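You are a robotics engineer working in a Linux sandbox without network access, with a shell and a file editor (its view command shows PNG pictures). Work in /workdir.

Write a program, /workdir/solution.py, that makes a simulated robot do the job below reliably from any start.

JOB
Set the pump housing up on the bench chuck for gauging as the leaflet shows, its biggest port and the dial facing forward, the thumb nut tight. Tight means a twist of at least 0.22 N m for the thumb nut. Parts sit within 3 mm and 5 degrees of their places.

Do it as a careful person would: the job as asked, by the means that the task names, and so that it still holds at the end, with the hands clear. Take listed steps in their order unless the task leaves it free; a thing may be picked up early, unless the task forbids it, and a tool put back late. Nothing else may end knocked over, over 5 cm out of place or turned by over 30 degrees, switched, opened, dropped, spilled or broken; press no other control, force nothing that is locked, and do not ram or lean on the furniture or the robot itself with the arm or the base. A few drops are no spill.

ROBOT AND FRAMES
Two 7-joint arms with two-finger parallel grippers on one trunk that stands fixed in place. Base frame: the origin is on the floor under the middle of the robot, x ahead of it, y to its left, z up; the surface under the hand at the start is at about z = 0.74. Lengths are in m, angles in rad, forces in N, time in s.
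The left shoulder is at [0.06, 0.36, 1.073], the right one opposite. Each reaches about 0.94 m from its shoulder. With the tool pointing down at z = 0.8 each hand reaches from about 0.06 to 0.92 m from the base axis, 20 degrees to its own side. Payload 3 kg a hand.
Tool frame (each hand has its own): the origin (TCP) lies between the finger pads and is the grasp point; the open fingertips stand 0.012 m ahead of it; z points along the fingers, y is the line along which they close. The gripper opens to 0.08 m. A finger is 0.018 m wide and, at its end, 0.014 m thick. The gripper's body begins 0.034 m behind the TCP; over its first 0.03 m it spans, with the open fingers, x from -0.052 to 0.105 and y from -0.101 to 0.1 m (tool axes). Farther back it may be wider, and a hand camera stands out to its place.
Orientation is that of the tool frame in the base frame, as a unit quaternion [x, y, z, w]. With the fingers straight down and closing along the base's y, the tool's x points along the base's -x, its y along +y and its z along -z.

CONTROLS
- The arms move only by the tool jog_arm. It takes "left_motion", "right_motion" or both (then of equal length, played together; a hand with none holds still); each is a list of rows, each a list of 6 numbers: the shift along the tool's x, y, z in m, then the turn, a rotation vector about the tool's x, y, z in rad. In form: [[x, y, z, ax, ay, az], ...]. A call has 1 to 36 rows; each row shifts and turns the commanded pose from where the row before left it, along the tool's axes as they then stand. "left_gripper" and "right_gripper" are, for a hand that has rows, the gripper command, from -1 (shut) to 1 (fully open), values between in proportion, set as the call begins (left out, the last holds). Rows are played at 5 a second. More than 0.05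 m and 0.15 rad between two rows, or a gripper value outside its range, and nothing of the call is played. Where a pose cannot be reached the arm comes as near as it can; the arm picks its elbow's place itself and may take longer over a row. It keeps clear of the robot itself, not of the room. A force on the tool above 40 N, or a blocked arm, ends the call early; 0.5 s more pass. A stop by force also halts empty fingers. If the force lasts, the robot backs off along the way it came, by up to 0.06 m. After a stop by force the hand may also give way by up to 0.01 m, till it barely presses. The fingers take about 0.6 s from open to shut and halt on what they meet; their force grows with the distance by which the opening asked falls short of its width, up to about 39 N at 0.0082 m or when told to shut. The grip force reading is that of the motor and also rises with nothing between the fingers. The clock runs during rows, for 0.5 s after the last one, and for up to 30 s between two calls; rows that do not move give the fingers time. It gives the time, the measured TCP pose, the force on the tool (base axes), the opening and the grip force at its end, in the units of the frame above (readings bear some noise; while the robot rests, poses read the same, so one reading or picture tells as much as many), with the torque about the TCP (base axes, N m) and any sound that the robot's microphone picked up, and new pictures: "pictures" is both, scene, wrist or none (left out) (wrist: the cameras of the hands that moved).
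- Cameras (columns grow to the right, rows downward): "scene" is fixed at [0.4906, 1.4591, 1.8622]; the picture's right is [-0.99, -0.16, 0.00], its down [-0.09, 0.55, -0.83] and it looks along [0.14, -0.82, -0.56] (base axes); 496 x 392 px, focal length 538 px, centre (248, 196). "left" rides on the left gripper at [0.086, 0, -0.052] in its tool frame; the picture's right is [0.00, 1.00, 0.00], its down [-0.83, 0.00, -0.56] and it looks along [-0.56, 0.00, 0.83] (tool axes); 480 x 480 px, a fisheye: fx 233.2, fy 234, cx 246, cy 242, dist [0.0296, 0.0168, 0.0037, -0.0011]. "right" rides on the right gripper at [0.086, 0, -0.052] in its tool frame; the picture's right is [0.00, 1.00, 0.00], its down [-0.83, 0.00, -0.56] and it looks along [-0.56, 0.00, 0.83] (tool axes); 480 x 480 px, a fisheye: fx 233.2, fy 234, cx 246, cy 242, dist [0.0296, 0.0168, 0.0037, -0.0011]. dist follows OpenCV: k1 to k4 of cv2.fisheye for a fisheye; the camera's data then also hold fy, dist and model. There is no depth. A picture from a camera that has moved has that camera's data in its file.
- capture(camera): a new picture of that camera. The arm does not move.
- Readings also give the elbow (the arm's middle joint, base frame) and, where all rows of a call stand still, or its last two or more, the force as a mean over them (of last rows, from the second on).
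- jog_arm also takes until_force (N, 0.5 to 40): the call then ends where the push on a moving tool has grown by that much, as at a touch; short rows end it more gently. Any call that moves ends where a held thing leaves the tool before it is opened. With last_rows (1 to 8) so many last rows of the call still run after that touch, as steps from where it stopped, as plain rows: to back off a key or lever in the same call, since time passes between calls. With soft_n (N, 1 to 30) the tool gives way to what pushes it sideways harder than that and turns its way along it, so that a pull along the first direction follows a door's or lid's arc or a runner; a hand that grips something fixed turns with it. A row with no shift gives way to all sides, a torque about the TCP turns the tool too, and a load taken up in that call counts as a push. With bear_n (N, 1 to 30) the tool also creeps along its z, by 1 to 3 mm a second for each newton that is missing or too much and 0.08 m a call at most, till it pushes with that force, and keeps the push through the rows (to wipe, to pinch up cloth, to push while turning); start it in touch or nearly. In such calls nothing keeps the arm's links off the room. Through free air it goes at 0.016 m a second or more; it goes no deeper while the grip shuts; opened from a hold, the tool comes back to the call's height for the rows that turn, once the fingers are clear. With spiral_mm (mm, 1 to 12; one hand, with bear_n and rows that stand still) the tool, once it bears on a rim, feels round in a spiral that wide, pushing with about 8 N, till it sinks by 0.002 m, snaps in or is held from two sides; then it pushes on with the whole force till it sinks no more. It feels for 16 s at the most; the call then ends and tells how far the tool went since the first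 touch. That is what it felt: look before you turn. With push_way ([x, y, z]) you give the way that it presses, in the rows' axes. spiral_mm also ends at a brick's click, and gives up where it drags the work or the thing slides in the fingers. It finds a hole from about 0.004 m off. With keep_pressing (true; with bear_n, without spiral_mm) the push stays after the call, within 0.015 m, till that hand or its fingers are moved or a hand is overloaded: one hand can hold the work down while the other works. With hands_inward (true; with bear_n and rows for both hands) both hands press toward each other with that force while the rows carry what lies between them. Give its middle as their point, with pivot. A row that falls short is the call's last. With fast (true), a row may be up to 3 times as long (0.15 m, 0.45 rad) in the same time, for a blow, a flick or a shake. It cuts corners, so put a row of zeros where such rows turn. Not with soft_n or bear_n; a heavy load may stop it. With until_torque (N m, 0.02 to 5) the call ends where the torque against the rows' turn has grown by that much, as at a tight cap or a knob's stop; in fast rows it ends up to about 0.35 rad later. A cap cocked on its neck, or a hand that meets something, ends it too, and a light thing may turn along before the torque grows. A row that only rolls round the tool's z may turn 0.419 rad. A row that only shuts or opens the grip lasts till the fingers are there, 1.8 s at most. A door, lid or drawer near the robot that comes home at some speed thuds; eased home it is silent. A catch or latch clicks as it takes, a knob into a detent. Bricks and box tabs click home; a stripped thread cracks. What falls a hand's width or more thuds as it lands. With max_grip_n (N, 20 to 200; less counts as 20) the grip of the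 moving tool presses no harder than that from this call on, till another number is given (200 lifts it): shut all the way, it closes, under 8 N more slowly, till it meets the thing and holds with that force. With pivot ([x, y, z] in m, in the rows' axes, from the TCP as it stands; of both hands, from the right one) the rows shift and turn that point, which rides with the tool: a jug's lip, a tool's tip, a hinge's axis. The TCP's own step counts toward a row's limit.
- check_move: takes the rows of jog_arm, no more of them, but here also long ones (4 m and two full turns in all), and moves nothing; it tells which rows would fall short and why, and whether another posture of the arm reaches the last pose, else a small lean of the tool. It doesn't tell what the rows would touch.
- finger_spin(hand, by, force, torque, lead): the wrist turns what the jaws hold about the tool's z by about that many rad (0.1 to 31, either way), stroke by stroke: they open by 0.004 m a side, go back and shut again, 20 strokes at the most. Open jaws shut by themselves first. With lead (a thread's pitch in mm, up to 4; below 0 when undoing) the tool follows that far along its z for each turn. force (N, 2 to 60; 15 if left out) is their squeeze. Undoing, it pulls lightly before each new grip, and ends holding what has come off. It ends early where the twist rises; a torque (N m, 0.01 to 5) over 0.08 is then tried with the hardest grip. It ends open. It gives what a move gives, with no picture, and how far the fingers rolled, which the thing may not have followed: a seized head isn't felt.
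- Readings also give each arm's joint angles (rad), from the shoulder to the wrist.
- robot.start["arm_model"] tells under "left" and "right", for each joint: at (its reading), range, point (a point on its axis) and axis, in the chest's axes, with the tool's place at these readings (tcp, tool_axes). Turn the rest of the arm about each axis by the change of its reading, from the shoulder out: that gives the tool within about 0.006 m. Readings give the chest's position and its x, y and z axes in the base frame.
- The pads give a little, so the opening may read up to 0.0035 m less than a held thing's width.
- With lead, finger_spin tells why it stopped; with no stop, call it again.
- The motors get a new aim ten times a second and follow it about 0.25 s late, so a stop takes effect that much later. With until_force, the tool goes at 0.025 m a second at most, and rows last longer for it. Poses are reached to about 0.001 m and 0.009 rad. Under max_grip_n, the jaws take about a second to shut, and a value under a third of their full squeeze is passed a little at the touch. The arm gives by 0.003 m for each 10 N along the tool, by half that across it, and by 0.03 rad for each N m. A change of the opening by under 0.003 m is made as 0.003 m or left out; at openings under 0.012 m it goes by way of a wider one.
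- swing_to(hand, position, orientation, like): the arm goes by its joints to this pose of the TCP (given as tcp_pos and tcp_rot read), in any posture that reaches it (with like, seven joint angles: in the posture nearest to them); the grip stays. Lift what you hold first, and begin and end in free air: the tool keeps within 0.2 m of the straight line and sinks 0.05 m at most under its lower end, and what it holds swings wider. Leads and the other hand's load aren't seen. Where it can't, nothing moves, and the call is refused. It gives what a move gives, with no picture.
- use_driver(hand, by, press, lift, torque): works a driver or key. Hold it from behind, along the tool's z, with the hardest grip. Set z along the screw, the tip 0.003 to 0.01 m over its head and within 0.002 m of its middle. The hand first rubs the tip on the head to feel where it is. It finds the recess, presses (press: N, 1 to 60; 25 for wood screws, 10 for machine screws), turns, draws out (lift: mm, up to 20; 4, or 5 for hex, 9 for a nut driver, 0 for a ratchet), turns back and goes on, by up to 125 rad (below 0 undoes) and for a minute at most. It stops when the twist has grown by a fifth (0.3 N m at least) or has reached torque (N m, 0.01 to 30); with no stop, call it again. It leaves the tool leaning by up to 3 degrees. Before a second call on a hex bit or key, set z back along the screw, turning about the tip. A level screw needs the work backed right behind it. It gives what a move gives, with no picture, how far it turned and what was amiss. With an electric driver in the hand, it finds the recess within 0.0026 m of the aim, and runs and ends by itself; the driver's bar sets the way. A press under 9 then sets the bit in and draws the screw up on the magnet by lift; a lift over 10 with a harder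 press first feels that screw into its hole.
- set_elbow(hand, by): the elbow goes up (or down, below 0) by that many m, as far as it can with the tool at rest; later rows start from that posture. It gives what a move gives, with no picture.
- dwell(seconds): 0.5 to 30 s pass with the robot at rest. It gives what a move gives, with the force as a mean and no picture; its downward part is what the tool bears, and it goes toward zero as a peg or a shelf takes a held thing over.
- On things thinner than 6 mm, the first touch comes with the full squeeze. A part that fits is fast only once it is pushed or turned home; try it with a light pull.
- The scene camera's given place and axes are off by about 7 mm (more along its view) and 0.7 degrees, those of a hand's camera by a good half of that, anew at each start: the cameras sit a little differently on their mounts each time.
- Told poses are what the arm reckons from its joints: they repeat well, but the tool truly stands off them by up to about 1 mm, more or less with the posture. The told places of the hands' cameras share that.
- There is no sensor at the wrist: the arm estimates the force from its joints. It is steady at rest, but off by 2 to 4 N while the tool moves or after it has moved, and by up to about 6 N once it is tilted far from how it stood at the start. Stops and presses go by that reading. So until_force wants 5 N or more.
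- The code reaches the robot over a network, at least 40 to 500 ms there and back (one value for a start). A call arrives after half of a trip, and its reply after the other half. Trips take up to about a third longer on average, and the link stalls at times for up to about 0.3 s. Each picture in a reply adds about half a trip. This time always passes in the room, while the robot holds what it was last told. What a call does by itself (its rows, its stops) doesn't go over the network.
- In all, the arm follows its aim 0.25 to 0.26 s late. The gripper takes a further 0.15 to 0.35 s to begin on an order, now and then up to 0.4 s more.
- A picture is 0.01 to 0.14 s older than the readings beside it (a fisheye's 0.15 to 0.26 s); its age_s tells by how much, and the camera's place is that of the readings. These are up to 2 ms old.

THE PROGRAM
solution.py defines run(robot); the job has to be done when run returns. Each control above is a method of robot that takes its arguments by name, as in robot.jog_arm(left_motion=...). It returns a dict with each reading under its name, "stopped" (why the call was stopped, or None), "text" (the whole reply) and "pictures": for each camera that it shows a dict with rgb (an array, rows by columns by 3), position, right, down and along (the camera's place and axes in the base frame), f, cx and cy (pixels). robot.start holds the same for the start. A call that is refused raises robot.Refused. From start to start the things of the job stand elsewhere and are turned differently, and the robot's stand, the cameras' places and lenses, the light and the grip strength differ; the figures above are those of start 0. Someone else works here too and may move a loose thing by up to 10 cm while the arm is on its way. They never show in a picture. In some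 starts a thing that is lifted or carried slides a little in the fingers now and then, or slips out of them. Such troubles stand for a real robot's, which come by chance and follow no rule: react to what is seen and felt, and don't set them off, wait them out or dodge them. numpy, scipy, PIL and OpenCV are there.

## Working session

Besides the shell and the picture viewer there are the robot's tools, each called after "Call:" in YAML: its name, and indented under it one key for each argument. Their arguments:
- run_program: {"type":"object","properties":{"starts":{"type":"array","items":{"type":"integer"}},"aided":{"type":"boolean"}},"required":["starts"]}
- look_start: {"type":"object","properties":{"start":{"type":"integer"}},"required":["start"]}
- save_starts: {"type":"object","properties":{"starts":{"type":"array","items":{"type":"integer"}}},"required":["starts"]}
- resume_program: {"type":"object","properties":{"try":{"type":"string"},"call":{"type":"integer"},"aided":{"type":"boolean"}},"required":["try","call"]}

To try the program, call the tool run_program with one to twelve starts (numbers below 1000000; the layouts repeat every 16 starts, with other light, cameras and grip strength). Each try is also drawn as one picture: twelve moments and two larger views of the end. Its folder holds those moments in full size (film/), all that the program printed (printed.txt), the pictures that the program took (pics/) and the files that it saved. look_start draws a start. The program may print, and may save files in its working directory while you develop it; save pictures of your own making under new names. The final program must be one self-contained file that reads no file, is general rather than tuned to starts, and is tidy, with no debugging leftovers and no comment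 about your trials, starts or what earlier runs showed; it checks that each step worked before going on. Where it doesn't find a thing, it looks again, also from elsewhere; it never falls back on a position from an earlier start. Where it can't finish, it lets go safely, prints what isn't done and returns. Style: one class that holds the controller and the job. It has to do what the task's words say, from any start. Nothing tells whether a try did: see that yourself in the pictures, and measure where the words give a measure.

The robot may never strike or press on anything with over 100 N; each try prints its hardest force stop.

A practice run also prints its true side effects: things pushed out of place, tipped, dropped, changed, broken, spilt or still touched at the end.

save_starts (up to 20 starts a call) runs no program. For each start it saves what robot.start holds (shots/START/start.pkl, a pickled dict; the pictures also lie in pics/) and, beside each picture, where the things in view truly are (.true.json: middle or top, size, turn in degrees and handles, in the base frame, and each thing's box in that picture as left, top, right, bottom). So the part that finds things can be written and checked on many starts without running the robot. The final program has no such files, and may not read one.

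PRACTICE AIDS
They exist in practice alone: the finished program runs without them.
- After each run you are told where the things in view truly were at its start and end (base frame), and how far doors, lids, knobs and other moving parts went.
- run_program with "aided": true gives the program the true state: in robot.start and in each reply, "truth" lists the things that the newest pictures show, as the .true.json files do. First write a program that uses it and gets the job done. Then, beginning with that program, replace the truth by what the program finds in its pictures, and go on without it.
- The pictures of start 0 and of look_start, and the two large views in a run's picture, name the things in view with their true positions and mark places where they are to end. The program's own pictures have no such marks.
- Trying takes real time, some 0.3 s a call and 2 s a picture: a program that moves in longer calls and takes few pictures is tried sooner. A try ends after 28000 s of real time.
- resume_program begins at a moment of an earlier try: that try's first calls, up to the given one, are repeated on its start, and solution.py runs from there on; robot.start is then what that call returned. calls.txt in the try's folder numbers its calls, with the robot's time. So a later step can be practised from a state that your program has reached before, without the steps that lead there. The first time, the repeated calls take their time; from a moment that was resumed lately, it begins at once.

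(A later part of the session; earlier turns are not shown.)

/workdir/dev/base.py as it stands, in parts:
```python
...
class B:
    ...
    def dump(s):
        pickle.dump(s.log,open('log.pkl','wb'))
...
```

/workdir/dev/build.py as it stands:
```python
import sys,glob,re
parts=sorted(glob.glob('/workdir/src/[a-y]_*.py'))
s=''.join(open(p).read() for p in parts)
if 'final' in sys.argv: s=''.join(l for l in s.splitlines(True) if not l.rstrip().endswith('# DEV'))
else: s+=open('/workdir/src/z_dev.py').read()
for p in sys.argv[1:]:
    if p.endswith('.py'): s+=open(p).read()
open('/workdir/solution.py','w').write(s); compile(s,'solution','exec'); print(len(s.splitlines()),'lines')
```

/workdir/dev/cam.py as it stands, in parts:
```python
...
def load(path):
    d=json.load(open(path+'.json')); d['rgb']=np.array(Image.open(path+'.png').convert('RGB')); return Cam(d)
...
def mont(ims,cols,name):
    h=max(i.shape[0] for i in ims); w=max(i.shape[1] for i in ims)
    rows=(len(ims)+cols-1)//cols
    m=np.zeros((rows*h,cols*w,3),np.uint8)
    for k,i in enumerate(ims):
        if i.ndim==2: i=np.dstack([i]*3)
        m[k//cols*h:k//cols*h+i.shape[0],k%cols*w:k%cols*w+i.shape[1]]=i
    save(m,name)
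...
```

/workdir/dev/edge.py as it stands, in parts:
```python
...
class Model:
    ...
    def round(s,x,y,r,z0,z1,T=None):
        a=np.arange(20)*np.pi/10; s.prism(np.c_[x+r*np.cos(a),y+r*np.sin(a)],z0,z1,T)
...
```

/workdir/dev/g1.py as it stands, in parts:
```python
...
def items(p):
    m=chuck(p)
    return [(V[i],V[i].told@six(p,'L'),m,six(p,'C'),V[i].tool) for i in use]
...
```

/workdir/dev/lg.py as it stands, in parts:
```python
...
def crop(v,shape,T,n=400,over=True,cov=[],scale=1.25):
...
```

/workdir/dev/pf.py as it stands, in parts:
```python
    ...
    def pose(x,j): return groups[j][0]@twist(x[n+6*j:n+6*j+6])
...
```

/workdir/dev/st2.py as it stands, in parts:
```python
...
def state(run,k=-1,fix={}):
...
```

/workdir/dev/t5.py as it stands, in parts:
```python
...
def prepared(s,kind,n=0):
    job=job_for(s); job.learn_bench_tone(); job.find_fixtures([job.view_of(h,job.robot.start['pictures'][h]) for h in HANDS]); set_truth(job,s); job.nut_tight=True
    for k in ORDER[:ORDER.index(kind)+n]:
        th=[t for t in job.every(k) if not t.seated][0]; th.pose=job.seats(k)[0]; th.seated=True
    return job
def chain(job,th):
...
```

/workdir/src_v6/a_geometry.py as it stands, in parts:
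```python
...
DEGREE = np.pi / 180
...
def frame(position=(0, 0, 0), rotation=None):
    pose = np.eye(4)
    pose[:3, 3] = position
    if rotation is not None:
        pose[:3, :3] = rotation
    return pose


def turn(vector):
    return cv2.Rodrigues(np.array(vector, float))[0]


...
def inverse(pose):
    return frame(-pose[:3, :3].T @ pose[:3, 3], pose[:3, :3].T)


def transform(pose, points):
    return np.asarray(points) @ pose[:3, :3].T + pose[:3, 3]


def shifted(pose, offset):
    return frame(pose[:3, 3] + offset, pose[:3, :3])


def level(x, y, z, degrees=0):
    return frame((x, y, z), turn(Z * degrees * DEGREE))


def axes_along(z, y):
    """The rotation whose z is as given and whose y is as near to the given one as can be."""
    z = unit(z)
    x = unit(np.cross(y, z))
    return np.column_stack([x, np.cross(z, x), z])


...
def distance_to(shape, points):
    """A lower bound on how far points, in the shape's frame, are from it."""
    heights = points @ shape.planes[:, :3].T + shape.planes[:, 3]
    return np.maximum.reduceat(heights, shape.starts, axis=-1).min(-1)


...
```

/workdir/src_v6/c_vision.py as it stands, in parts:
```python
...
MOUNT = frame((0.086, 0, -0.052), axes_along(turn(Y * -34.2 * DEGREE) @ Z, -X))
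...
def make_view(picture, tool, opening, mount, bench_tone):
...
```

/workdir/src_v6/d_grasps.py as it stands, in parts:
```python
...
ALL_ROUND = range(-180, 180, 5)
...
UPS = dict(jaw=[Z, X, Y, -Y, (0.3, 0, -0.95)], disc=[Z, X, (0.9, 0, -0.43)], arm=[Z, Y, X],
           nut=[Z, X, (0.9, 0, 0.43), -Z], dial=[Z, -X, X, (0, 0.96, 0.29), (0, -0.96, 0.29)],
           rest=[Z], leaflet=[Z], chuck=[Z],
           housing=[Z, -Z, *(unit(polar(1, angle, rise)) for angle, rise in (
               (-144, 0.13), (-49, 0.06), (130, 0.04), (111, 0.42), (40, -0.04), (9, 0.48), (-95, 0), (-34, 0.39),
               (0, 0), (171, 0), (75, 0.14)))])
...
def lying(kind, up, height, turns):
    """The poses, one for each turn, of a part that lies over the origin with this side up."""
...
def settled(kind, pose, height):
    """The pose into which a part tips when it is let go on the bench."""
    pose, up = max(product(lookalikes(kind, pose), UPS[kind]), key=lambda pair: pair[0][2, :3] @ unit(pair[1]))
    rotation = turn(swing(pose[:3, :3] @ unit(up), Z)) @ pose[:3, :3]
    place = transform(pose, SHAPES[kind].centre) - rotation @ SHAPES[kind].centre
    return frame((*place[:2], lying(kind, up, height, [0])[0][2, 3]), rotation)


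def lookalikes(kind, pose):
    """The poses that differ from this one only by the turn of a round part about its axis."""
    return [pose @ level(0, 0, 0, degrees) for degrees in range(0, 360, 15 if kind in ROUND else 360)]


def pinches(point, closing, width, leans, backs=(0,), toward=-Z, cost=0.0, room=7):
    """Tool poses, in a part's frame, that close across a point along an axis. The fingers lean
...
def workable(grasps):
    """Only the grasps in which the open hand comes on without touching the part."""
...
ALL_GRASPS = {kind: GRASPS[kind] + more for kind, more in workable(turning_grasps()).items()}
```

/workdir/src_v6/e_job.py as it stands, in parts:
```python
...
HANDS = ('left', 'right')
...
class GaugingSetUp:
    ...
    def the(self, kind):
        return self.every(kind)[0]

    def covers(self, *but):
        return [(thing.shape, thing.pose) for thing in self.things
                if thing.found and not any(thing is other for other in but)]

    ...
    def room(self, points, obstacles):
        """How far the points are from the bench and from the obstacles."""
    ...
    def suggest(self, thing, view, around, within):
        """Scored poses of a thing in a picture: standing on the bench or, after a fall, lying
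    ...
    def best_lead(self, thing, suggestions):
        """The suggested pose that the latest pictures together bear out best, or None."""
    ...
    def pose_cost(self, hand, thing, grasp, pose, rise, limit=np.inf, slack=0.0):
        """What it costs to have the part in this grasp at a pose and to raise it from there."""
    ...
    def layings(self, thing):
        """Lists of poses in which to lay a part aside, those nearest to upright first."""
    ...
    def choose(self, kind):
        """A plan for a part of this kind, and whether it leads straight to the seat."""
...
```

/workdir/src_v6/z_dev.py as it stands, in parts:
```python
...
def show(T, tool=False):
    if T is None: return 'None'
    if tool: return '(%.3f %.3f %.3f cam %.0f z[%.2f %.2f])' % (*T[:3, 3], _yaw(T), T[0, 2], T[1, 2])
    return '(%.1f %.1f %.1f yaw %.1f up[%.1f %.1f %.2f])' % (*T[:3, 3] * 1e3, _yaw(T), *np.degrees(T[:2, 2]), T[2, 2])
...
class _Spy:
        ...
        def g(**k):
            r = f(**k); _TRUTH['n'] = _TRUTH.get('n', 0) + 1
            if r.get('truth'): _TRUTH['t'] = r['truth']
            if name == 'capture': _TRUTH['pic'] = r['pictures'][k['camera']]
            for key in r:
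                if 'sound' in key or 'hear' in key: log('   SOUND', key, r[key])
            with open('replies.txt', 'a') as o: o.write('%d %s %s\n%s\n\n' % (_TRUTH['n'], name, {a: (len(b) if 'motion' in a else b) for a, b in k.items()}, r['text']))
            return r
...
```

```bash
cd /workdir/dev; cat > t11.py <<'EOF'
# Monte-Carlo: can a fallen part be recovered?  t11.py kind seed count
from t5 import *
def cases(kind,seed,count):
    rng=np.random.default_rng(seed); jobs={}
    for n in range(count):
        s=int(rng.integers(16))
        if s not in jobs: jobs[s]=prepared(s,kind)
        job=jobs[s]; th=job.the(kind)
        ups=UPS[kind][kind=='dial':]
        up=ups[rng.integers(len(ups))]; yaw=rng.uniform(0,360)
        while True:
            p=np.r_[rng.normal((0.77,-0.17),0.1),0]; P=shifted(lying(kind,up,0.74,[yaw])[0],p)
            if p[0]>0.52 and job.room(transform(P,th.shape.skin)+Z*0.002,job.covers(th))>0.0005: break
        th.pose=P; th.found=True
        yield n,s,job,th,up
if __name__=='__main__':
  kind=sys.argv[1]; bad=0; t00=time.time(); only=eval(sys.argv[4]) if len(sys.argv)>4 else None; fails=[]
  for n,s,job,th,up in cases(kind,int(sys.argv[2]),int(sys.argv[3])):
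    if only and n not in only: continue
    P=th.pose; t0=time.time(); out=chain(job,th)
    if out[-1]!='OK' or 'x' in out or only:
        bad+=out[-1]!='OK'; fails+=[n]*(out[-1]!='OK')
        near=sorted((round(distance_to(t.shape,transform(inverse(t.pose)@P,th.shape.skin)).min()*1e3),t.kind) for t in job.things if t is not th and t.found)[:2]
        print(n,s,np.round(up,1),show(P),'rest',show(job.the('rest').pose),near,' '.join(out),'%.0fs'%(time.time()-t0),flush=True)
  print(n+1,'cases',bad,'bad',fails,'%.0fs'%(time.time()-t00))
EOF
export OMP_NUM_THREADS=1 OPENBLAS_NUM_THREADS=1; (timeout 560 python3 t11.py nut 1 60 > o1.txt 2>&1 &); timeout 560 python3 t11.py nut 2 60 > o2.txt 2>&1; sleep 5; cat o1.txt o2.txt
```

```text
0 7 [0.9 0.  0.4] (815 -304 749 yaw -18) rest (839 -254 740 yaw -34) [(8, 'rest'), (35, 'dial')] x x x x 5s
19 14 [-0. -0. -1.] (808 -258 768 yaw 48) rest (831 -306 740 yaw 22) [(2, 'rest'), (32, 'dial')] x x x r4.5 [1.0.-0.]t r2.4 [0.0.1.]t r0.7 OK 14s
27 8 [0. 0. 1.] (916 -175 740 yaw 176) rest (810 -248 740 yaw 35) [(58, 'chuck'), (82, 'rest')] x x x x 20s
32 0 [0.9 0.  0.4] (742 -245 749 yaw -110) rest (803 -271 740 yaw 9) [(6, 'rest'), (41, 'dial')] x x x x 5s
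35 0 [0. 0. 1.] (853 -227 740 yaw 178) rest (803 -271 740 yaw 9) [(10, 'rest'), (41, 'dial')] x x x x 28s
36 8 [0.9 0.  0.4] (890 -116 749 yaw 159) rest (810 -248 740 yaw 35) [(41, 'chuck'), (97, 'leaflet')] x x x x 3s
38 11 [0.9 0.  0.4] (779 -206 749 yaw 131) rest (839 -167 740 yaw 8) [(8, 'rest'), (40, 'dial')] x x x x 4s
5 15 [1. 0. 0.] (988 -340 756 yaw 0) rest (844 -262 740 yaw -14) [(98, 'rest'), (117, 'dial')] x x x x 3s
6 11 [0. 0. 1.] (878 -98 740 yaw 38) rest (839 -167 740 yaw 8) [(13, 'rest'), (18, 'chuck')] x x x x 22s
10 8 [0.9 0.  0.4] (995 -139 749 yaw 164) rest (810 -248 740 yaw 35) [(106, 'leaflet'), (147, 'chuck')] x x x x 3s
13 8 [1. 0. 0.] (808 -187 756 yaw 0) rest (810 -248 740 yaw 35) [(6, 'rest'), (46, 'dial')] x x r3.4 [1.0.0.] r1.6 [0.0.1.]t r0.6 OK 10s
14 8 [-0. -0. -1.] (947 -135 768 yaw -98) rest (810 -248 740 yaw 35) [(87, 'chuck'), (105, 'leaflet')] x x x x 6s
19 0 [1. 0. 0.] (1028 -146 756 yaw 0) rest (803 -271 740 yaw 9) [(102, 'leaflet'), (151, 'chuck')] x x x x 2s
26 6 [1. 0. 0.] (929 -196 756 yaw 0) rest (825 -288 740 yaw 16) [(27, 'leaflet'), (85, 'chuck')] x x x x 3s
30 12 [1. 0. 0.] (864 -89 756 yaw 0) rest (846 -292 740 yaw 17) [(5, 'chuck'), (87, 'housing')] x x x x 5s
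34 12 [0. 0. 1.] (923 -96 740 yaw -76) rest (846 -292 740 yaw 17) [(62, 'chuck'), (83, 'leaflet')] x x x x 16s
36 2 [0.9 0.  0.4] (978 -146 749 yaw 15) rest (802 -303 740 yaw -19) [(35, 'leaflet'), (102, 'chuck')] x x x x 3s
40 3 [-0. -0. -1.] (889 -34 768 yaw -119) rest (814 -297 740 yaw 26) [(23, 'leaflet'), (29, 'chuck')] x x x x 6s
48 5 [0. 0. 1.] (855 -246 740 yaw -94) rest (857 -300 740 yaw 7) [(2, 'rest'), (30, 'dial')] x x x x 46s
52 3 [0.9 0.  0.4] (922 -76 749 yaw 93) rest (814 -297 740 yaw 26) [(6, 'leaflet'), (63, 'chuck')] x x x x 4s
57 13 [-0. -0. -1.] (904 -223 768 yaw -6) rest (827 -243 740 yaw -4) [(30, 'rest'), (55, 'dial')] x x x x 10s
58 10 [0.9 0.  0.4] (904 -128 749 yaw 175) rest (824 -165 740 yaw 14) [(51, 'leaflet'), (52, 'rest')] x x x x 4s
60 cases 14 bad [5, 6, 10, 14, 19, 26, 30, 34, 36, 40, 48, 52, 57, 58] 367s
```

```bash
cd /workdir/dev; cat o1.txt | tail -3; cat > t12.py <<'EOF'
# which remedy frees a fallen nut?  (first step only: is there any grasp at the place where it lies)
from t11 import *
def askew():
    G=[]
    for tilt in (-24,-12,12,24):
        r=turn(X*tilt*DEGREE)
        for z in (20.5,): G+=pinches(Z*z,r@Y,33,ALL_ROUND[::2],(1,5),r@-Z,0.5,4)
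    for tilt in (-25,-12,12,25):
        r=turn(Y*tilt*DEGREE); G+=pinches(Z*14,r@Z,31,range(-60,61,10),(1,5),r@-X,0.6,6)
    return workable(dict(nut=G))['nut']
EXTRA=askew(); print(len(ALL_GRASPS['nut']),len(EXTRA))
def grabs(job,th,G):
    hulls=np.array([g.hull for g in G]); aims=np.array([g.pose[:3,2] for g in G]); best=np.inf
    for st in lookalikes('nut',th.pose):
        ok=((hulls@st[2,:3]).min(1)+st[2,3]>job.bench-job.slack)&(aims@st[2,:3]<-0.15)
        for i in np.flatnonzero(ok):
            for h in HANDS: best=min(best,job.pose_cost(h,th,G[i],st,30,best))
    return best
seed=int(sys.argv[1]); only=eval(sys.argv[2])
for n,s,job,th,up in cases('nut',seed,60):
    if n not in only: continue
    job.slack=0.001; d=job.the('dial'); r=[]
    for d.found in (True,False): r+=[grabs(job,th,ALL_GRASPS['nut']),grabs(job,th,EXTRA)]
    d.found=True
    print(n,np.round(up,1),show(th.pose),'now %.1f askew %.1f | no dial %.1f askew %.1f'%tuple(r),flush=True)
EOF
export OMP_NUM_THREADS=1 OPENBLAS_NUM_THREADS=1; (timeout 560 python3 t12.py 1 "[0,19,27,32,35,36,38]" > o3.txt 2>&1 &); timeout 560 python3 t12.py 2 "[5,6,10,13,14,19,26,30,34,36,40,48,52,57,58]" > o2.txt 2>&1; cat o3.txt o2.txt
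```

```text
38 11 [0.9 0.  0.4] (779 -206 749 yaw 131) rest (839 -167 740 yaw 8) [(8, 'rest'), (40, 'dial')] x x x x 4s
39 2 [1. 0. 0.] (599 -49 756 yaw 0) rest (802 -303 740 yaw -19) [(47, 'chuck'), (75, 'jaw')] l1.4 [1.0.0.] l10.8 [0.0.1.]t l1.4 [0.90.0.4] l10.7 [0.0.1.] l1.4 [0.90.0.4] l10.7 [0.0.1.] l1.4 [0.90.0.4] 137s
40 2 [1. 0. 0.] (976 -290 756 yaw 0) rest (802 -303 740 yaw -19) [(101, 'rest'), (137, 'dial')] x x x x 3s
942 784
0 [0.9 0.  0.4] (815 -304 749 yaw -18) now inf askew 1.0 | no dial inf askew 0.2
19 [-0. -0. -1.] (808 -258 768 yaw 48) now inf askew inf | no dial 0.5 askew inf
27 [0. 0. 1.] (916 -175 740 yaw 176) now inf askew inf | no dial 2.3 askew 2.8
32 [0.9 0.  0.4] (742 -245 749 yaw -110) now inf askew 0.6 | no dial inf askew 0.4
35 [0. 0. 1.] (853 -227 740 yaw 178) now inf askew inf | no dial 0.7 askew 0.9
36 [0.9 0.  0.4] (890 -116 749 yaw 159) now inf askew inf | no dial inf askew 3.2
38 [0.9 0.  0.4] (779 -206 749 yaw 131) now inf askew 0.6 | no dial inf askew 0.3
942 784
5 [1. 0. 0.] (988 -340 756 yaw 0) now inf askew inf | no dial inf askew inf
6 [0. 0. 1.] (878 -98 740 yaw 38) now inf askew inf | no dial inf askew inf
10 [0.9 0.  0.4] (995 -139 749 yaw 164) now inf askew inf | no dial inf askew inf
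13 [1. 0. 0.] (808 -187 756 yaw 0) now inf askew 0.7 | no dial 0.7 askew 0.7
14 [-0. -0. -1.] (947 -135 768 yaw -98) now inf askew inf | no dial inf askew inf
19 [1. 0. 0.] (1028 -146 756 yaw 0) now inf askew inf | no dial inf askew inf
26 [1. 0. 0.] (929 -196 756 yaw 0) now inf askew inf | no dial inf askew inf
30 [1. 0. 0.] (864 -89 756 yaw 0) now inf askew inf | no dial inf askew inf
34 [0. 0. 1.] (923 -96 740 yaw -76) now inf askew inf | no dial inf askew inf
36 [0.9 0.  0.4] (978 -146 749 yaw 15) now inf askew inf | no dial inf askew inf
40 [-0. -0. -1.] (889 -34 768 yaw -119) now inf askew inf | no dial inf askew inf
48 [0. 0. 1.] (855 -246 740 yaw -94) now inf askew inf | no dial inf askew 0.7
52 [0.9 0.  0.4] (922 -76 749 yaw 93) now inf askew inf | no dial inf askew inf
57 [-0. -0. -1.] (904 -223 768 yaw -6) now inf askew inf | no dial inf askew inf
58 [0.9 0.  0.4] (904 -128 749 yaw 175) now inf askew inf | no dial inf askew inf
```

```bash
cd /workdir/dev; cat o1.txt | tail -4; cat slips.py | head -30; ls ../runs | sed 's/_start.*//' | uniq -c | tr '\n' ' '; for d in ../runs/0{16,17,18,19,25,27,28,29}_start*; do [ -f $d/log.txt ] && grep -q "LOST nut fallen True" $d/log.txt && { echo $d; grep -E "^PLAN nut|LOST nut|found nut|SETBACK.*nut" $d/log.txt | cut -c1-150 | head -9; }; done 2>/dev/null | head -120
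```

```text
39 2 [1. 0. 0.] (599 -49 756 yaw 0) rest (802 -303 740 yaw -19) [(47, 'chuck'), (75, 'jaw')] l1.4 [1.0.0.] l10.8 [0.0.1.]t l1.4 [0.90.0.4] l10.7 [0.0.1.] l1.4 [0.90.0.4] l10.7 [0.0.1.] l1.4 [0.90.0.4] 137s
40 2 [1. 0. 0.] (976 -290 756 yaw 0) rest (802 -303 740 yaw -19) [(101, 'rest'), (137, 'dial')] x x x x 3s
56 14 [-0. -0. -1.] (1080 -240 768 yaw 44) rest (831 -306 740 yaw 22) [(175, 'leaflet'), (210, 'rest')] x x x x 9s
60 cases 9 bad [0, 27, 32, 35, 36, 38, 39, 40, 56] 488s
import re,glob,sys
KEY={'thumb nut':'nut','top jaw':'jaw','pump housing':'housing','setting disc':'disc','gauge arm':'arm','dial gauge':'dial'}
out=[]
for d in sorted(glob.glob('/workdir/runs/0*')):
    try: L=open(d+'/log.txt').read().splitlines(); R=open(d+'/replies.txt').read().split('\n\n')
    except Exception: continue
    if int(d.split('/')[-1][:3])<15: continue
    for i,l in enumerate(L):
        m=re.match(r'SETBACK the (.*) slipped out of the fingers t ([\d.]+)',l)
        if not m: continue
        kind=KEY[m.group(1)]; t=float(m.group(2)); k=[j for j,b in enumerate(R) if f'\nt: {t}\n' in b]
        if not k: continue
        J=[b for b in R[:k[0]] if '_tcp_pos' in b]; b=J[-1]
        hand=re.search(r"'(left|right)_motion",b); hand=hand.group(1) if hand else 'right'
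        pos=eval(re.search(hand+r'_tcp_pos: (\[.*?\])',b).group(1))
        f=next((x for x in L[i:] if 'found '+kind in x),''); tr=re.search(r'truth (\[.*?\]) yaw \S+ tilt (\S+)',f)
        out.append((kind,d.split('/')[-1],'at %.2f %.2f %.2f'%tuple(pos),'->',*(tr.groups() if tr else ())))
for o in sorted(out):
    if len(sys.argv)<2 or o[0] in sys.argv: print(*o)
      1 002       1 003       1 004       1 005       1 006       1 008       1 009       1 010       1 011       2 012       1 013       1 014       6 015      12 016       1 017       1 018      12 019       1 020       1 021       1 022       1 023       1 024      12 025       1 026      12 027      12 028      12 029       1 030       1 031       1 032       1 033       1 034      12 035 ../runs/016_start44
  found nut 0.86 (599.2 -210.9 739.7 yaw 0.0 up[-0.1 0.0 1.00]) truth [0.6, -0.211, 0.754] yaw -76.0 tilt 0 d [-0.8  0.1 -0.2]
PLAN nut right True 0.67 pick (0.599 -0.211 0.761 cam -90 z[0.00 -0.00]) place (0.760 -0.077 1.000 cam -90 z[-0.00 -0.00]) t 410.8
  LOST nut fallen True
SETBACK the thumb nut slipped out of the fingers t 435.1
  found nut 0.83 (583.8 -209.0 739.4 yaw -0.0 up[-0.5 1.3 1.00]) truth [0.584, -0.209, 0.754] yaw -74.0 tilt 0 d [-0.3  0.3 -0.6]
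PLAN nut right True 0.79 pick (0.584 -0.209 0.760 cam -90 z[0.01 -0.02]) place (0.760 -0.077 1.000 cam -90 z[-0.00 -0.00]) t 464.6
../runs/016_start45
  found nut 0.74 (665.1 -198.1 738.5 yaw -0.0 up[-0.0 0.0 1.00]) truth [0.665, -0.198, 0.754] yaw -80.0 tilt 0 d [ 0.1 -0.1 -1.4]
PLAN nut right True 0.39 pick (0.665 -0.198 0.760 cam -90 z[0.00 -0.00]) place (0.760 -0.077 1.000 cam -90 z[-0.00 -0.00]) t 293.1
  LOST nut fallen True
SETBACK the thumb nut slipped out of the fingers t 314.0
  found nut 0.77 (517.4 -326.2 767.5 yaw 180.0 up[2.0 0.4 -1.00]) truth [0.518, -0.326, 0.754] yaw -34.0 tilt 180 d [-0.1 -0.1 -0.5]
SETBACK the fingers cannot get at the thumb nut t 326.1
SETBACK the fingers cannot get at the thumb nut t 326.1
SETBACK the fingers cannot get at the thumb nut t 326.1
SETBACK the fingers cannot get at the thumb nut t 326.1
../runs/018_start45
  found nut 0.72 (517.4 -326.1 767.7 yaw 179.9 up[0.0 0.0 -1.00]) truth [0.518, -0.326, 0.754] yaw -34.0 tilt 180 d [-0.6 -0.1 -0.4]
PLAN nut right False 3.87 pick (0.514 -0.326 0.759 cam 180 z[0.42 -0.00]) place (0.604 -0.220 0.764 cam -180 z[-0.68 0.00]) t 359.4
  LOST nut fallen True
  found nut 0.54 (625.7 -225.1 755.9 yaw 166.5 up[-55.6 13.7 -0.00]) truth [0.617, -0.221, 0.756] yaw 64.0 tilt 63 d [-4.9 -0.7 -0.1]
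PLAN nut right False 2.6 pick (0.603 -0.219 0.762 cam 166 z[0.41 -0.10]) place (0.602 -0.220 0.767 cam -180 z[-0.68 0.00]) t 427.0
PLAN nut right False 2.6 pick (0.614 -0.223 0.763 cam 170 z[0.42 -0.07]) place (0.602 -0.220 0.767 cam -180 z[-0.68 0.00]) t 438.5
PLAN nut right True 0.69 pick (0.598 -0.220 0.760 cam 180 z[-0.00 -0.00]) place (0.760 -0.077 1.000 cam 180 z[-0.00 -0.00]) t 478.6
../runs/019_start47
  found nut 0.79 (628.1 -283.0 738.1 yaw -0.0 up[-0.0 -0.0 1.00]) truth [0.628, -0.282, 0.754] yaw -87.0 tilt 0 d [ 0.1 -1.  -1.9]
PLAN nut right True 0.57 pick (0.628 -0.283 0.759 cam 180 z[0.00 0.00]) place (0.760 -0.077 0.999 cam 180 z[0.00 0.00]) t 668.4
  LOST nut fallen True
SETBACK the thumb nut slipped out of the fingers t 692.0
  found nut 0.83 (797.0 -225.9 766.4 yaw 180.0 up[0.0 0.0 -1.00]) truth [0.796, -0.225, 0.754] yaw -47.0 tilt 180 d [ 1.  -0.9 -1.6]
PLAN nut right False 3.31 pick (0.795 -0.226 0.755 cam 180 z[0.42 -0.00]) place (0.680 -0.257 0.761 cam -90 z[-0.00 -0.68]) t 707.9
  LOST nut fallen True
  found nut 0.73 (676.8 -228.5 749.3 yaw 95.9 up[-0.7 -51.9 0.42]) truth [0.677, -0.241, 0.755] yaw -60.0 tilt 64 d [-0.4 -0.3  0.2]
PLAN nut right False 1.1 pick (0.676 -0.250 0.764 cam -88 z[0.04 0.42]) place (0.680 -0.254 0.764 cam -90 z[-0.00 -0.64]) t 774.9
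../runs/019_start54
  found nut 0.87 (742.9 -355.4 738.4 yaw -0.0 up[-0.0 -0.0 1.00]) truth [0.742, -0.356, 0.754] yaw -96.0 tilt 0 d [ 0.9  0.6 -1.5]
PLAN nut right True 0.39 pick (0.743 -0.355 0.759 cam 180 z[0.00 0.00]) place (0.760 -0.077 1.000 cam -180 z[0.00 0.00]) t 340.1
  LOST nut fallen True
SETBACK the thumb nut slipped out of the fingers t 364.8
  found nut 0.77 (691.8 -317.9 767.4 yaw -180.0 up[0.0 -0.0 -1.00]) truth [0.691, -0.318, 0.754] yaw 31.0 tilt 180 d [ 0.8  0.1 -0.7]
PLAN nut right False 3.93 pick (0.689 -0.318 0.759 cam -180 z[0.42 -0.00]) place (0.643 -0.300 0.764 cam 180 z[-0.68 -0.00]) t 376.1
  LOST nut fallen True
  found nut 0.73 (670.7 -299.0 748.2 yaw -1.5 up[-50.8 1.4 0.46]) truth [0.658, -0.299, 0.756] yaw -111.0 tilt 63 d [ 0.2  0.4 -1.3]
PLAN nut right False 2.35 pick (0.646 -0.298 0.756 cam 178 z[0.98 -0.03]) place (0.637 -0.304 0.765 cam 60 z[0.32 0.56]) t 428.0
../runs/025_start58
  found nut 0.87 (651.4 -251.7 740.3 yaw 0.0 up[-0.0 -0.0 1.00]) truth [0.651, -0.252, 0.754] yaw -98.0 tilt 0 d [0.4 0.3 0.3]
PLAN nut right True 0.41 pick (0.651 -0.252 0.761 cam -180 z[0.00 0.00]) place (0.760 -0.077 1.000 cam 180 z[0.00 -0.00]) t 352.3
  LOST nut fallen True
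SETBACK the thumb nut slipped out of the fingers t 373.0
  found nut 0.71 (637.2 -306.6 767.7 yaw 180.0 up[-0.0 0.0 -1.00]) truth [0.637, -0.307, 0.754] yaw 79.0 tilt 180 d [ 0.2  0.4 -0.4]
PLAN nut right False 3.94 pick (0.634 -0.307 0.759 cam 180 z[0.42 -0.00]) place (0.644 -0.300 0.764 cam -180 z[-0.68 0.00]) t 397.6
  LOST nut fallen True
  found nut 0.76 (670.5 -304.9 748.3 yaw -0.7 up[-52.0 0.8 0.42]) truth [0.657, -0.305, 0.755] yaw 147.0 tilt 64 d [ 0.8  0.3 -0.8]
PLAN nut right False 2.35 pick (0.649 -0.305 0.763 cam 179 z[0.43 -0.01]) place (0.684 -0.298 0.765 cam -150 z[-0.56 -0.32]) t 490.7
../runs/027_start74
  found nut 0.86 (651.2 -251.9 737.9 yaw -0.0 up[-0.0 -0.0 1.00]) truth [0.651, -0.252, 0.754] yaw -98.0 tilt 0 d [ 0.2  0.1 -2. ]
PLAN nut right True 0.42 pick (0.651 -0.252 0.759 cam 180 z[0.00 0.00]) place (0.760 -0.078 0.998 cam 180 z[-0.00 0.00]) t 509.2
  LOST nut fallen True
SETBACK the thumb nut slipped out of the fingers t 529.0
  found nut 0.73 (666.5 -312.6 766.8 yaw 180.0 up[0.0 -0.0 -1.00]) truth [0.667, -0.312, 0.754] yaw 120.0 tilt 180 d [-0.5 -0.6 -1.3]
PLAN nut right False 2.88 pick (0.664 -0.313 0.758 cam 180 z[0.42 -0.00]) place (0.680 -0.296 0.764 cam -90 z[0.00 -0.68]) t 541.8
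  LOST nut fallen True
  found nut 0.66 (682.2 -269.2 748.3 yaw 96.3 up[-0.5 -52.6 0.40]) truth [0.682, -0.283, 0.756] yaw -122.0 tilt 63 d [ 0.1  0.9 -2.1]
PLAN nut right False 1.36 pick (0.682 -0.291 0.763 cam -88 z[0.03 0.45]) place (0.678 -0.256 0.765 cam -60 z[0.32 -0.56]) t 595.9
../runs/027_start75
  found nut 0.87 (623.5 -224.9 739.8 yaw -0.0 up[-0.0 0.0 1.00]) truth [0.623, -0.224, 0.754] yaw -93.0 tilt 0 d [ 0.5 -0.9 -0.1]
PLAN nut right True 0.52 pick (0.623 -0.225 0.761 cam 180 z[0.00 -0.00]) place (0.760 -0.077 1.000 cam -180 z[-0.00 -0.00]) t 327.9
  LOST nut fallen True
SETBACK the thumb nut slipped out of the fingers t 352.6
  found nut 0.7 (584.5 -299.4 768.9 yaw -175.9 up[-0.0 -0.0 -1.00]) truth [0.585, -0.298, 0.754] yaw 16.0 tilt 180 d [-0.5 -1.4  0.9]
PLAN nut right False 3.87 pick (0.582 -0.300 0.760 cam -176 z[0.42 0.03]) place (0.644 -0.301 0.764 cam 180 z[-0.68 -0.00]) t 393.4
  LOST nut fallen True
  found nut 0.53 (651.3 -310.3 738.6 yaw 1.9 up[-4.1 18.6 0.94]) truth [0.656, -0.303, 0.756] yaw -100.0 tilt 63 d [-5.7 -2.7 -4.2]
PLAN nut right True 0.47 pick (0.650 -0.303 0.758 cam -178 z[0.07 -0.32]) place (0.760 -0.077 1.000 cam -180 z[-0.00 -0.00]) t 493.9
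../runs/027_start80
  found nut 0.85 (664.8 -365.5 738.6 yaw -0.0 up[-0.0 -0.0 1.00]) truth [0.665, -0.365, 0.754] yaw -125.0 tilt 0 d [-0.2 -0.5 -1.4]
PLAN nut right True 0.4 pick (0.665 -0.366 0.760 cam 180 z[0.00 0.00]) place (0.760 -0.077 1.000 cam 180 z[-0.00 -0.00]) t 294.4
  LOST nut fallen True
SETBACK the thumb nut slipped out of the fingers t 316.7
  found nut 0.75 (614.0 -415.2 767.7 yaw -180.0 up[-0.0 0.0 -1.00]) truth [0.614, -0.415, 0.754] yaw 34.0 tilt 180 d [-0.  -0.2 -0.4]
PLAN nut right False 3.99 pick (0.611 -0.415 0.759 cam 180 z[0.42 0.00]) place (0.644 -0.420 0.765 cam -180 z[-0.68 0.00]) t 342.6
  LOST nut fallen True
  found nut 0.71 (671.0 -425.8 749.7 yaw -8.2 up[-52.5 1.6 0.40]) truth [0.658, -0.425, 0.755] yaw -68.0 tilt 64 d [ 0.1 -0.4  0.3]
PLAN nut right False 2.43 pick (0.649 -0.425 0.764 cam 176 z[0.45 0.02]) place (0.684 -0.418 0.766 cam -150 z[-0.56 -0.32]) t 405.2
../runs/028_start88
  found nut 0.87 (686.1 -300.0 739.3 yaw -7.6 up[-0.0 0.0 1.00]) truth [0.686, -0.3, 0.754] yaw -104.0 tilt 0 d [ 0.1  0.  -0.6]
PLAN nut right True 0.39 pick (0.686 -0.300 0.760 cam 172 z[0.00 -0.00]) place (0.760 -0.077 1.000 cam -180 z[-0.00 -0.00]) t 294.9
  LOST nut fallen True
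SETBACK the thumb nut slipped out of the fingers t 318.9
SETBACK a thumb nut was not found t 446.0
  found nut 0.61 (816.3 -30.2 780.2 yaw 0.3 up[57.2 0.1 -0.04]) truth [0.186, -0.327, 0.016] yaw -161.0 tilt 63 d [644.3 296.8 763.7]
  LOST nut fallen False
SETBACK the fingers cannot get at the thumb nut t 530.6
SETBACK a thumb nut was not found t 671.3
../runs/028_start91
  found nut 0.85 (622.4 -223.8 738.4 yaw -0.0 up[-0.0 0.0 1.00]) truth [0.623, -0.224, 0.754] yaw -93.0 tilt 0 d [-0.6  0.3 -1.6]
PLAN nut right True 0.53 pick (0.622 -0.224 0.759 cam 180 z[0.00 -0.00]) place (0.760 -0.077 0.999 cam 180 z[-0.00 0.00]) t 424.9
  LOST nut fallen True
SETBACK the thumb nut slipped out of the fingers t 457.6
SETBACK a thumb nut was not found t 633.8
  found nut 0.49 (599.9 697.7 750.8 yaw -84.3 up[0.2 50.7 0.47]) truth [0.73, 0.435, 0.017] yaw -123.0 tilt 90 d [-130.   275.1  740.3]
PLAN nut left False 10.65 pick (0.600 0.717 0.764 cam 92 z[-0.03 -0.38]) place (0.642 0.499 0.761 cam 180 z[-0.64 0.00]) t 739.8
  LOST nut fallen False
SETBACK a thumb nut was not found t 928.5
../runs/029_start105
  found nut 0.81 (608.7 -337.6 739.0 yaw -0.0 up[-0.0 -0.0 1.00]) truth [0.608, -0.337, 0.754] yaw -88.0 tilt 0 d [ 0.7 -0.6 -1. ]
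PLAN nut right True 0.75 pick (0.609 -0.338 0.760 cam 180 z[0.00 0.00]) place (0.760 -0.077 1.000 cam 180 z[-0.00 0.00]) t 323.9
  LOST nut fallen True
SETBACK the thumb nut slipped out of the fingers t 355.3
  found nut 0.71 (733.3 -135.4 767.0 yaw -180.0 up[0.0 -0.0 -1.00]) truth [0.732, -0.135, 0.754] yaw -18.0 tilt 180 d [ 1.3 -0.4 -1.1]
PLAN nut right False 2.89 pick (0.730 -0.135 0.758 cam -180 z[0.42 -0.00]) place (0.680 -0.256 0.764 cam -90 z[0.00 -0.68]) t 367.6
  LOST nut fallen True
SETBACK the thumb nut slipped out of the fingers t 393.1
  found nut 0.67 (765.1 -129.6 767.3 yaw -180.0 up[0.0 0.0 -1.00]) truth [0.764, -0.129, 0.754] yaw -135.0 tilt 180 d [ 1.1 -0.5 -0.7]
../runs/029_start95
  found nut 0.77 (628.2 -281.8 740.0 yaw 0.0 up[-0.0 -0.0 1.00]) truth [0.628, -0.282, 0.754] yaw -87.0 tilt 0 d [0.2 0.2 0. ]
PLAN nut right True 0.56 pick (0.628 -0.282 0.761 cam -180 z[0.00 0.00]) place (0.760 -0.077 1.000 cam -180 z[-0.00 0.00]) t 376.0
  LOST nut fallen True
SETBACK the thumb nut slipped out of the fingers t 399.7
```

```bash
cd /workdir/dev; python3 slips.py nut
```

```text
nut 015_start8 at 0.69 -0.30 0.79 -> [0.685, -0.3, 0.754] 0
nut 016_start44 at 0.60 -0.21 0.86 -> [0.584, -0.209, 0.754] 0
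nut 016_start45 at 0.66 -0.20 0.97 -> [0.518, -0.326, 0.754] 180
nut 019_start47 at 0.63 -0.28 0.92 -> [0.796, -0.225, 0.754] 180
nut 019_start54 at 0.64 -0.30 0.79 -> [0.629, -0.329, 0.754] 0
nut 019_start54 at 0.76 -0.10 1.05 -> [0.691, -0.318, 0.754] 180
nut 025_start58 at 0.65 -0.25 0.86 -> [0.637, -0.307, 0.754] 180
nut 027_start74 at 0.65 -0.25 0.88 -> [0.667, -0.312, 0.754] 180
nut 027_start75 at 0.62 -0.22 0.88 -> [0.585, -0.298, 0.754] 180
nut 027_start80 at 0.66 -0.37 0.86 -> [0.614, -0.415, 0.754] 180
nut 028_start88 at 0.69 -0.29 1.05 -> [0.186, -0.327, 0.016] 63
nut 028_start91 at 0.70 -0.14 1.05 -> [0.73, 0.435, 0.017] 90
nut 029_start105 at 0.69 -0.17 1.06 -> [0.732, -0.135, 0.754] 180
nut 029_start105 at 0.73 -0.14 0.78 -> [0.764, -0.129, 0.754] 180
nut 029_start105 at 0.75 -0.15 0.82 -> [0.832, -0.212, 0.754] 180
nut 029_start95 at 0.68 -0.20 0.79 -> [0.677, -0.26, 0.756] 63
nut 029_start95 at 0.71 -0.16 1.12 -> [0.27, -0.684, 0.016] 63
nut 029_start97 at 0.68 -0.19 0.78 -> [0.653, -0.235, 0.754] 0
```

```bash
cd /workdir/dev; python3 build.py; cat > t13.py <<'EOF'
from t11 import *
for n,s,job,th,up in cases('nut',1,60):
    if n!=39: continue
    for _ in range(3):
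        print('at',show(th.pose),th.pose[2,:3], 'spots',sorted({tuple(g[:2,3].round(2)) for g in job.layings(th)[0]})[::1][:6])
        p,direct=job.choose('nut'); print(p.hand,p.cost,direct,show(p.goal)); th.pose=settled('nut',p.goal,job.bench)
    print([(t.kind,show(t.pose)) for t in job.things if t.found])
    break
EOF
OMP_NUM_THREADS=1 python3 t13.py
```

```text
1797 lines
at (599 -49 756 yaw 0) [1. 0. 0.] spots [(np.float64(0.64), np.float64(-0.26)), (np.float64(0.64), np.float64(0.26)), (np.float64(0.72), np.float64(0.26))]
left 1.420790362781252 False (626 260 756 yaw 0)
at (626 260 756 yaw 0) [1. 0. 0.] spots [(np.float64(0.64), np.float64(0.26)), (np.float64(0.64), np.float64(0.34)), (np.float64(0.72), np.float64(0.26))]
left 10.820887247275715 False (645 260 744 yaw 0)
at (640 260 740 yaw 0) [0. 0. 1.] spots [(np.float64(0.64), np.float64(0.26)), (np.float64(0.64), np.float64(0.34)), (np.float64(0.72), np.float64(0.26))]
left 1.41689841611924 False (627 260 749 yaw 180)
[('chuck', '(760 20 740 yaw 0)'), ('leaflet', '(943 107 740 yaw 13)'), ('housing', '(760 20 830 yaw 0)'), ('disc', '(760 20 864 yaw 0)'), ('arm', '(760 -77 966 yaw 90)'), ('dial', '(802 -303 824 yaw -19)'), ('rest', '(802 -303 740 yaw -19)'), ('jaw', '(778 -12 814 yaw 120)'), ('jaw', '(778 52 814 yaw -120)'), ('jaw', '(723 20 814 yaw -0)'), ('nut', '(627 260 749 yaw 180)')]
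```

Call:
run_program:
  starts: [201]
  aided: true

```text
start 201: the program ran to its end; ended at 540 s after 202 calls; force stops 0; side effects: none; picture: runs/036_start201/film.png
truly, at the start (base frame, m): top jaw middle [0.569, 0.142, 0.754], turned -117.0 degrees; top jaw middle [0.632, 0.142, 0.754], turned -116.0 degrees; top jaw middle [0.804, 0.2, 0.754], turned -115.0 degrees; pump housing middle [0.836, 0.338, 0.784], turned -87.0 degrees; setting disc middle [0.615, -0.105, 0.775], turned -114.0 degrees; gauge arm middle [0.772, -0.272, 0.747], turned -96.0 degrees; dial gauge middle [0.854, -0.26, 0.802], turned -69.0 degrees; thumb nut middle [0.608, -0.337, 0.754], turned -88.0 degrees; gauge rest middle [0.855, -0.26, 0.765], turned -69.0 degrees
truly, at the end (base frame, m): top jaw middle [0.775, -0.006, 0.827], turned -60.0 degrees; top jaw middle [0.775, 0.046, 0.827], turned 60.0 degrees; top jaw middle [0.73, 0.02, 0.827], turned -180.0 degrees; pump housing middle [0.758, 0.019, 0.874], turned -103.0 degrees; setting disc middle [0.76, 0.019, 0.899], turned 97.0 degrees; gauge arm middle [0.76, -0.029, 0.972], turned -91.0 degrees; dial gauge middle [0.76, 0.02, 0.991], turned -90.0 degrees; thumb nut middle [0.76, -0.077, 0.993], turned -114.0 degrees
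The set-up is complete.
real s 636 cpu 50 views 66
```

```bash
cd /workdir/dev; cat > t14.py <<'EOF'
# true pose of the nut at the end of 035_start201, from that try's pictures
from st2 import *
from PIL import Image
L,F=load('036_start201'); job=state('036_start201',len(L)-1)
e=[e for e in L if e['hand']=='right'][-1]; mount,tone=e['mount'],e['tone']
views=[]
for n in (322,324,326,318,320):
    d=json.load(open(f'/workdir/runs/035_start201/pics/{n}_right.json')); d['rgb']=np.array(Image.open(f'/workdir/runs/035_start201/pics/{n}_right.png').convert('RGB'))
    cam=frame(d['position'],axes_along(d['along'],d['down'])); views.append(make_view(d,cam@inverse(MOUNT),80,mount,tone))
first=state('036_start201',20); print([(t.kind,show(t.pose)) for t in first.things if t.kind in('dial','rest','leaflet')])
job.the('dial').pose=first.the('dial').pose; job.the('dial').seated=False
nut=job.the('nut'); nut.seated=False; nut.fallen=True; nut.found=False; nut.pose=None; job.views=views
lead=job.best_lead(nut,job.suggest(nut,views[0],np.array([0.893,-0.195,0.74]),0.05)); print(lead.score,lead.pose)
pickle.dump(lead.pose,open('nut201.pkl','wb'))
mont([crop(v,nut.shape,lead.pose,330,True,scale=5) for v in views[:3]],3,'a')
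EOF
OMP_NUM_THREADS=1 python3 t14.py; grep -n "def mont" -A8 cam.py
```

```text
[('leaflet', '(974 153 743 yaw 0)'), ('dial', '(854 -260 823 yaw 21)'), ('rest', '(857 -262 738 yaw 21)')]
0.7913454806945036 [[-0.001 -0.062 -0.998  0.907]
 [-0.     0.998 -0.062 -0.195]
 [ 1.     0.    -0.001  0.756]
 [ 0.     0.     0.     1.   ]]
58:def mont(ims,cols,name):
59-    h=max(i.shape[0] for i in ims); w=max(i.shape[1] for i in ims)
60-    rows=(len(ims)+cols-1)//cols
61-    m=np.zeros((rows*h,cols*w,3),np.uint8)
62-    for k,i in enumerate(ims):
63-        if i.ndim==2: i=np.dstack([i]*3)
64-        m[k//cols*h:k//cols*h+i.shape[0],k%cols*w:k%cols*w+i.shape[1]]=i
65-    save(m,name)
66-def persp(c,P,size,n=500,gain=None):
```

```bash
cd /workdir/dev; cat > t15.py <<'EOF'
from t11 import *
SETS={}
SETS['now']=ALL_GRASPS['nut']
def W(G): return workable(dict(nut=G))['nut']
for tilt in (-25,-12,12,25):
    r=turn(Y*tilt*DEGREE); SETS['ax%d'%tilt]=W(pinches(Z*14,r@Z,32,range(-60,61,10),(1,5,9),r@-X,0.6,6))
SETS['ax0']=W(pinches(Z*14,Z,28.1,range(-60,61,5),(7,10),-X,0.6,4))
SETS['shal']=W(pinches(Z*20.5,Y,33,ALL_ROUND,(10,13),cost=0.6,room=3))
SETS['hub']=W(pinches(Z*4,Y,20.6,range(120,241,5),(3,7),cost=0.6,room=4))
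SETS['ask']=W([g for t in (-24,-12,12,24) for r in [turn(X*t*DEGREE)] for g in pinches(Z*20.5,r@Y,33,ALL_ROUND[::2],(5,9),r@-Z,0.5,4)])
def grabs(job,th,G):
    hulls=np.array([g.hull for g in G]); aims=np.array([g.pose[:3,2] for g in G]); best=np.inf
    for st in lookalikes('nut',th.pose):
        ok=((hulls@st[2,:3]).min(1)+st[2,3]>job.bench-job.slack)&(aims@st[2,:3]<-0.15)
        for i in np.flatnonzero(ok):
            best=min(best,job.pose_cost('right',th,G[i],st,30,best))
    return best
def report(n,job,th):
    job.slack=0.002; d=job.the('dial'); r=[]
    for d.found in (True,False): r.append(' '.join('%s %.1f'%(k,c) for k,G in SETS.items() for c in [grabs(job,th,G)] if c<np.inf))
    d.found=True
    print(n,th.pose[2,:3].round(1),show(th.pose),r[0],'| NO DIAL',r[1],flush=True)
seed=int(sys.argv[1]); only=eval(sys.argv[2])
if seed==1:
    print({k:len(v) for k,v in SETS.items()})
    job=prepared(9,'nut'); th=job.the('nut'); job.the('leaflet').pose=level(0.974,0.153,0.74)
    for th.pose in (pickle.load(open('nut201.pkl','rb')),frame((0.8318,-0.2124,0.7676),turn(X*np.pi))): report('real',job,th)
for n,s,job,th,up in cases('nut',seed,60):
    if n in only: report(n,job,th)
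EOF
export OMP_NUM_THREADS=1 OPENBLAS_NUM_THREADS=1; (timeout 560 python3 t15.py 1 "[0,19,27,32,35,36,38,40]" > o3.txt 2>&1 &); timeout 560 python3 t15.py 2 "[5,6,13,14,26,30,34,40,48,52,57,58]" > o2.txt 2>&1; sleep 20; cat o3.txt o2.txt
```

```text
{'now': 942, 'ax-25': 78, 'ax-12': 78, 'ax12': 78, 'ax25': 78, 'ax0': 100, 'shal': 288, 'hub': 14, 'ask': 576}
real [ 1.  0. -0.] (907 -195 756 yaw -176) ax-25 2.1 | NO DIAL ax-25 2.1 ask 1.7
real [ 0.  0. -1.] (832 -212 768 yaw 0)  | NO DIAL now 0.8 shal 0.7 hub 0.2
0 [0.9 0.  0.4] (815 -304 749 yaw -18) ax-25 0.8 ax-12 1.1 ask 6.2 | NO DIAL ax-25 0.2 ax-12 0.5 ask 1.0
19 [ 0.  0. -1.] (808 -258 768 yaw 48) shal 1.1 | NO DIAL now 0.5 shal 0.5 hub 0.1
27 [0. 0. 1.] (916 -175 740 yaw 176)  | NO DIAL now 2.3 shal 1.7 ask 2.1
32 [0.9 0.  0.4] (742 -245 749 yaw -110) ax-25 1.2 ax-12 1.9 ask 0.6 | NO DIAL ax-25 0.5 ax-12 0.6 ax0 0.8 ask 0.2
35 [0. 0. 1.] (853 -227 740 yaw 178) shal 1.7 ask 1.0 | NO DIAL now 0.7 shal 0.5 ask 0.8
36 [0.9 0.  0.4] (890 -116 749 yaw 159)  | NO DIAL ask 3.0
38 [0.9 0.  0.4] (779 -206 749 yaw 131) ax-25 0.5 ax-12 0.9 ask 0.6 | NO DIAL ax-25 0.3 ax-12 0.4 ax0 1.0 ask 0.2
40 [1. 0. 0.] (976 -290 756 yaw 0)  | NO DIAL 
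5 [1. 0. 0.] (988 -340 756 yaw 0)  | NO DIAL 
6 [0. 0. 1.] (878 -98 740 yaw 38)  | NO DIAL 
13 [1. 0. 0.] (808 -187 756 yaw 0) now 1.0 ax12 0.7 ax0 0.9 ask 0.9 | NO DIAL now 0.7 ax12 0.6 ax25 0.9 ax0 0.5 ask 0.6
14 [ 0.  0. -1.] (947 -135 768 yaw -98)  | NO DIAL 
26 [1. 0. 0.] (929 -196 756 yaw 0)  | NO DIAL 
30 [1. 0. 0.] (864 -89 756 yaw 0)  | NO DIAL 
34 [0. 0. 1.] (923 -96 740 yaw -76)  | NO DIAL 
40 [ 0.  0. -1.] (889 -34 768 yaw -119)  | NO DIAL 
48 [0. 0. 1.] (855 -246 740 yaw -94) ask 0.8 | NO DIAL shal 1.0 ask 0.5
52 [0.9 0.  0.4] (922 -76 749 yaw 93)  | NO DIAL 
57 [ 0.  0. -1.] (904 -223 768 yaw -6)  | NO DIAL 
58 [0.9 0.  0.4] (904 -128 749 yaw 175)  | NO DIAL 
```

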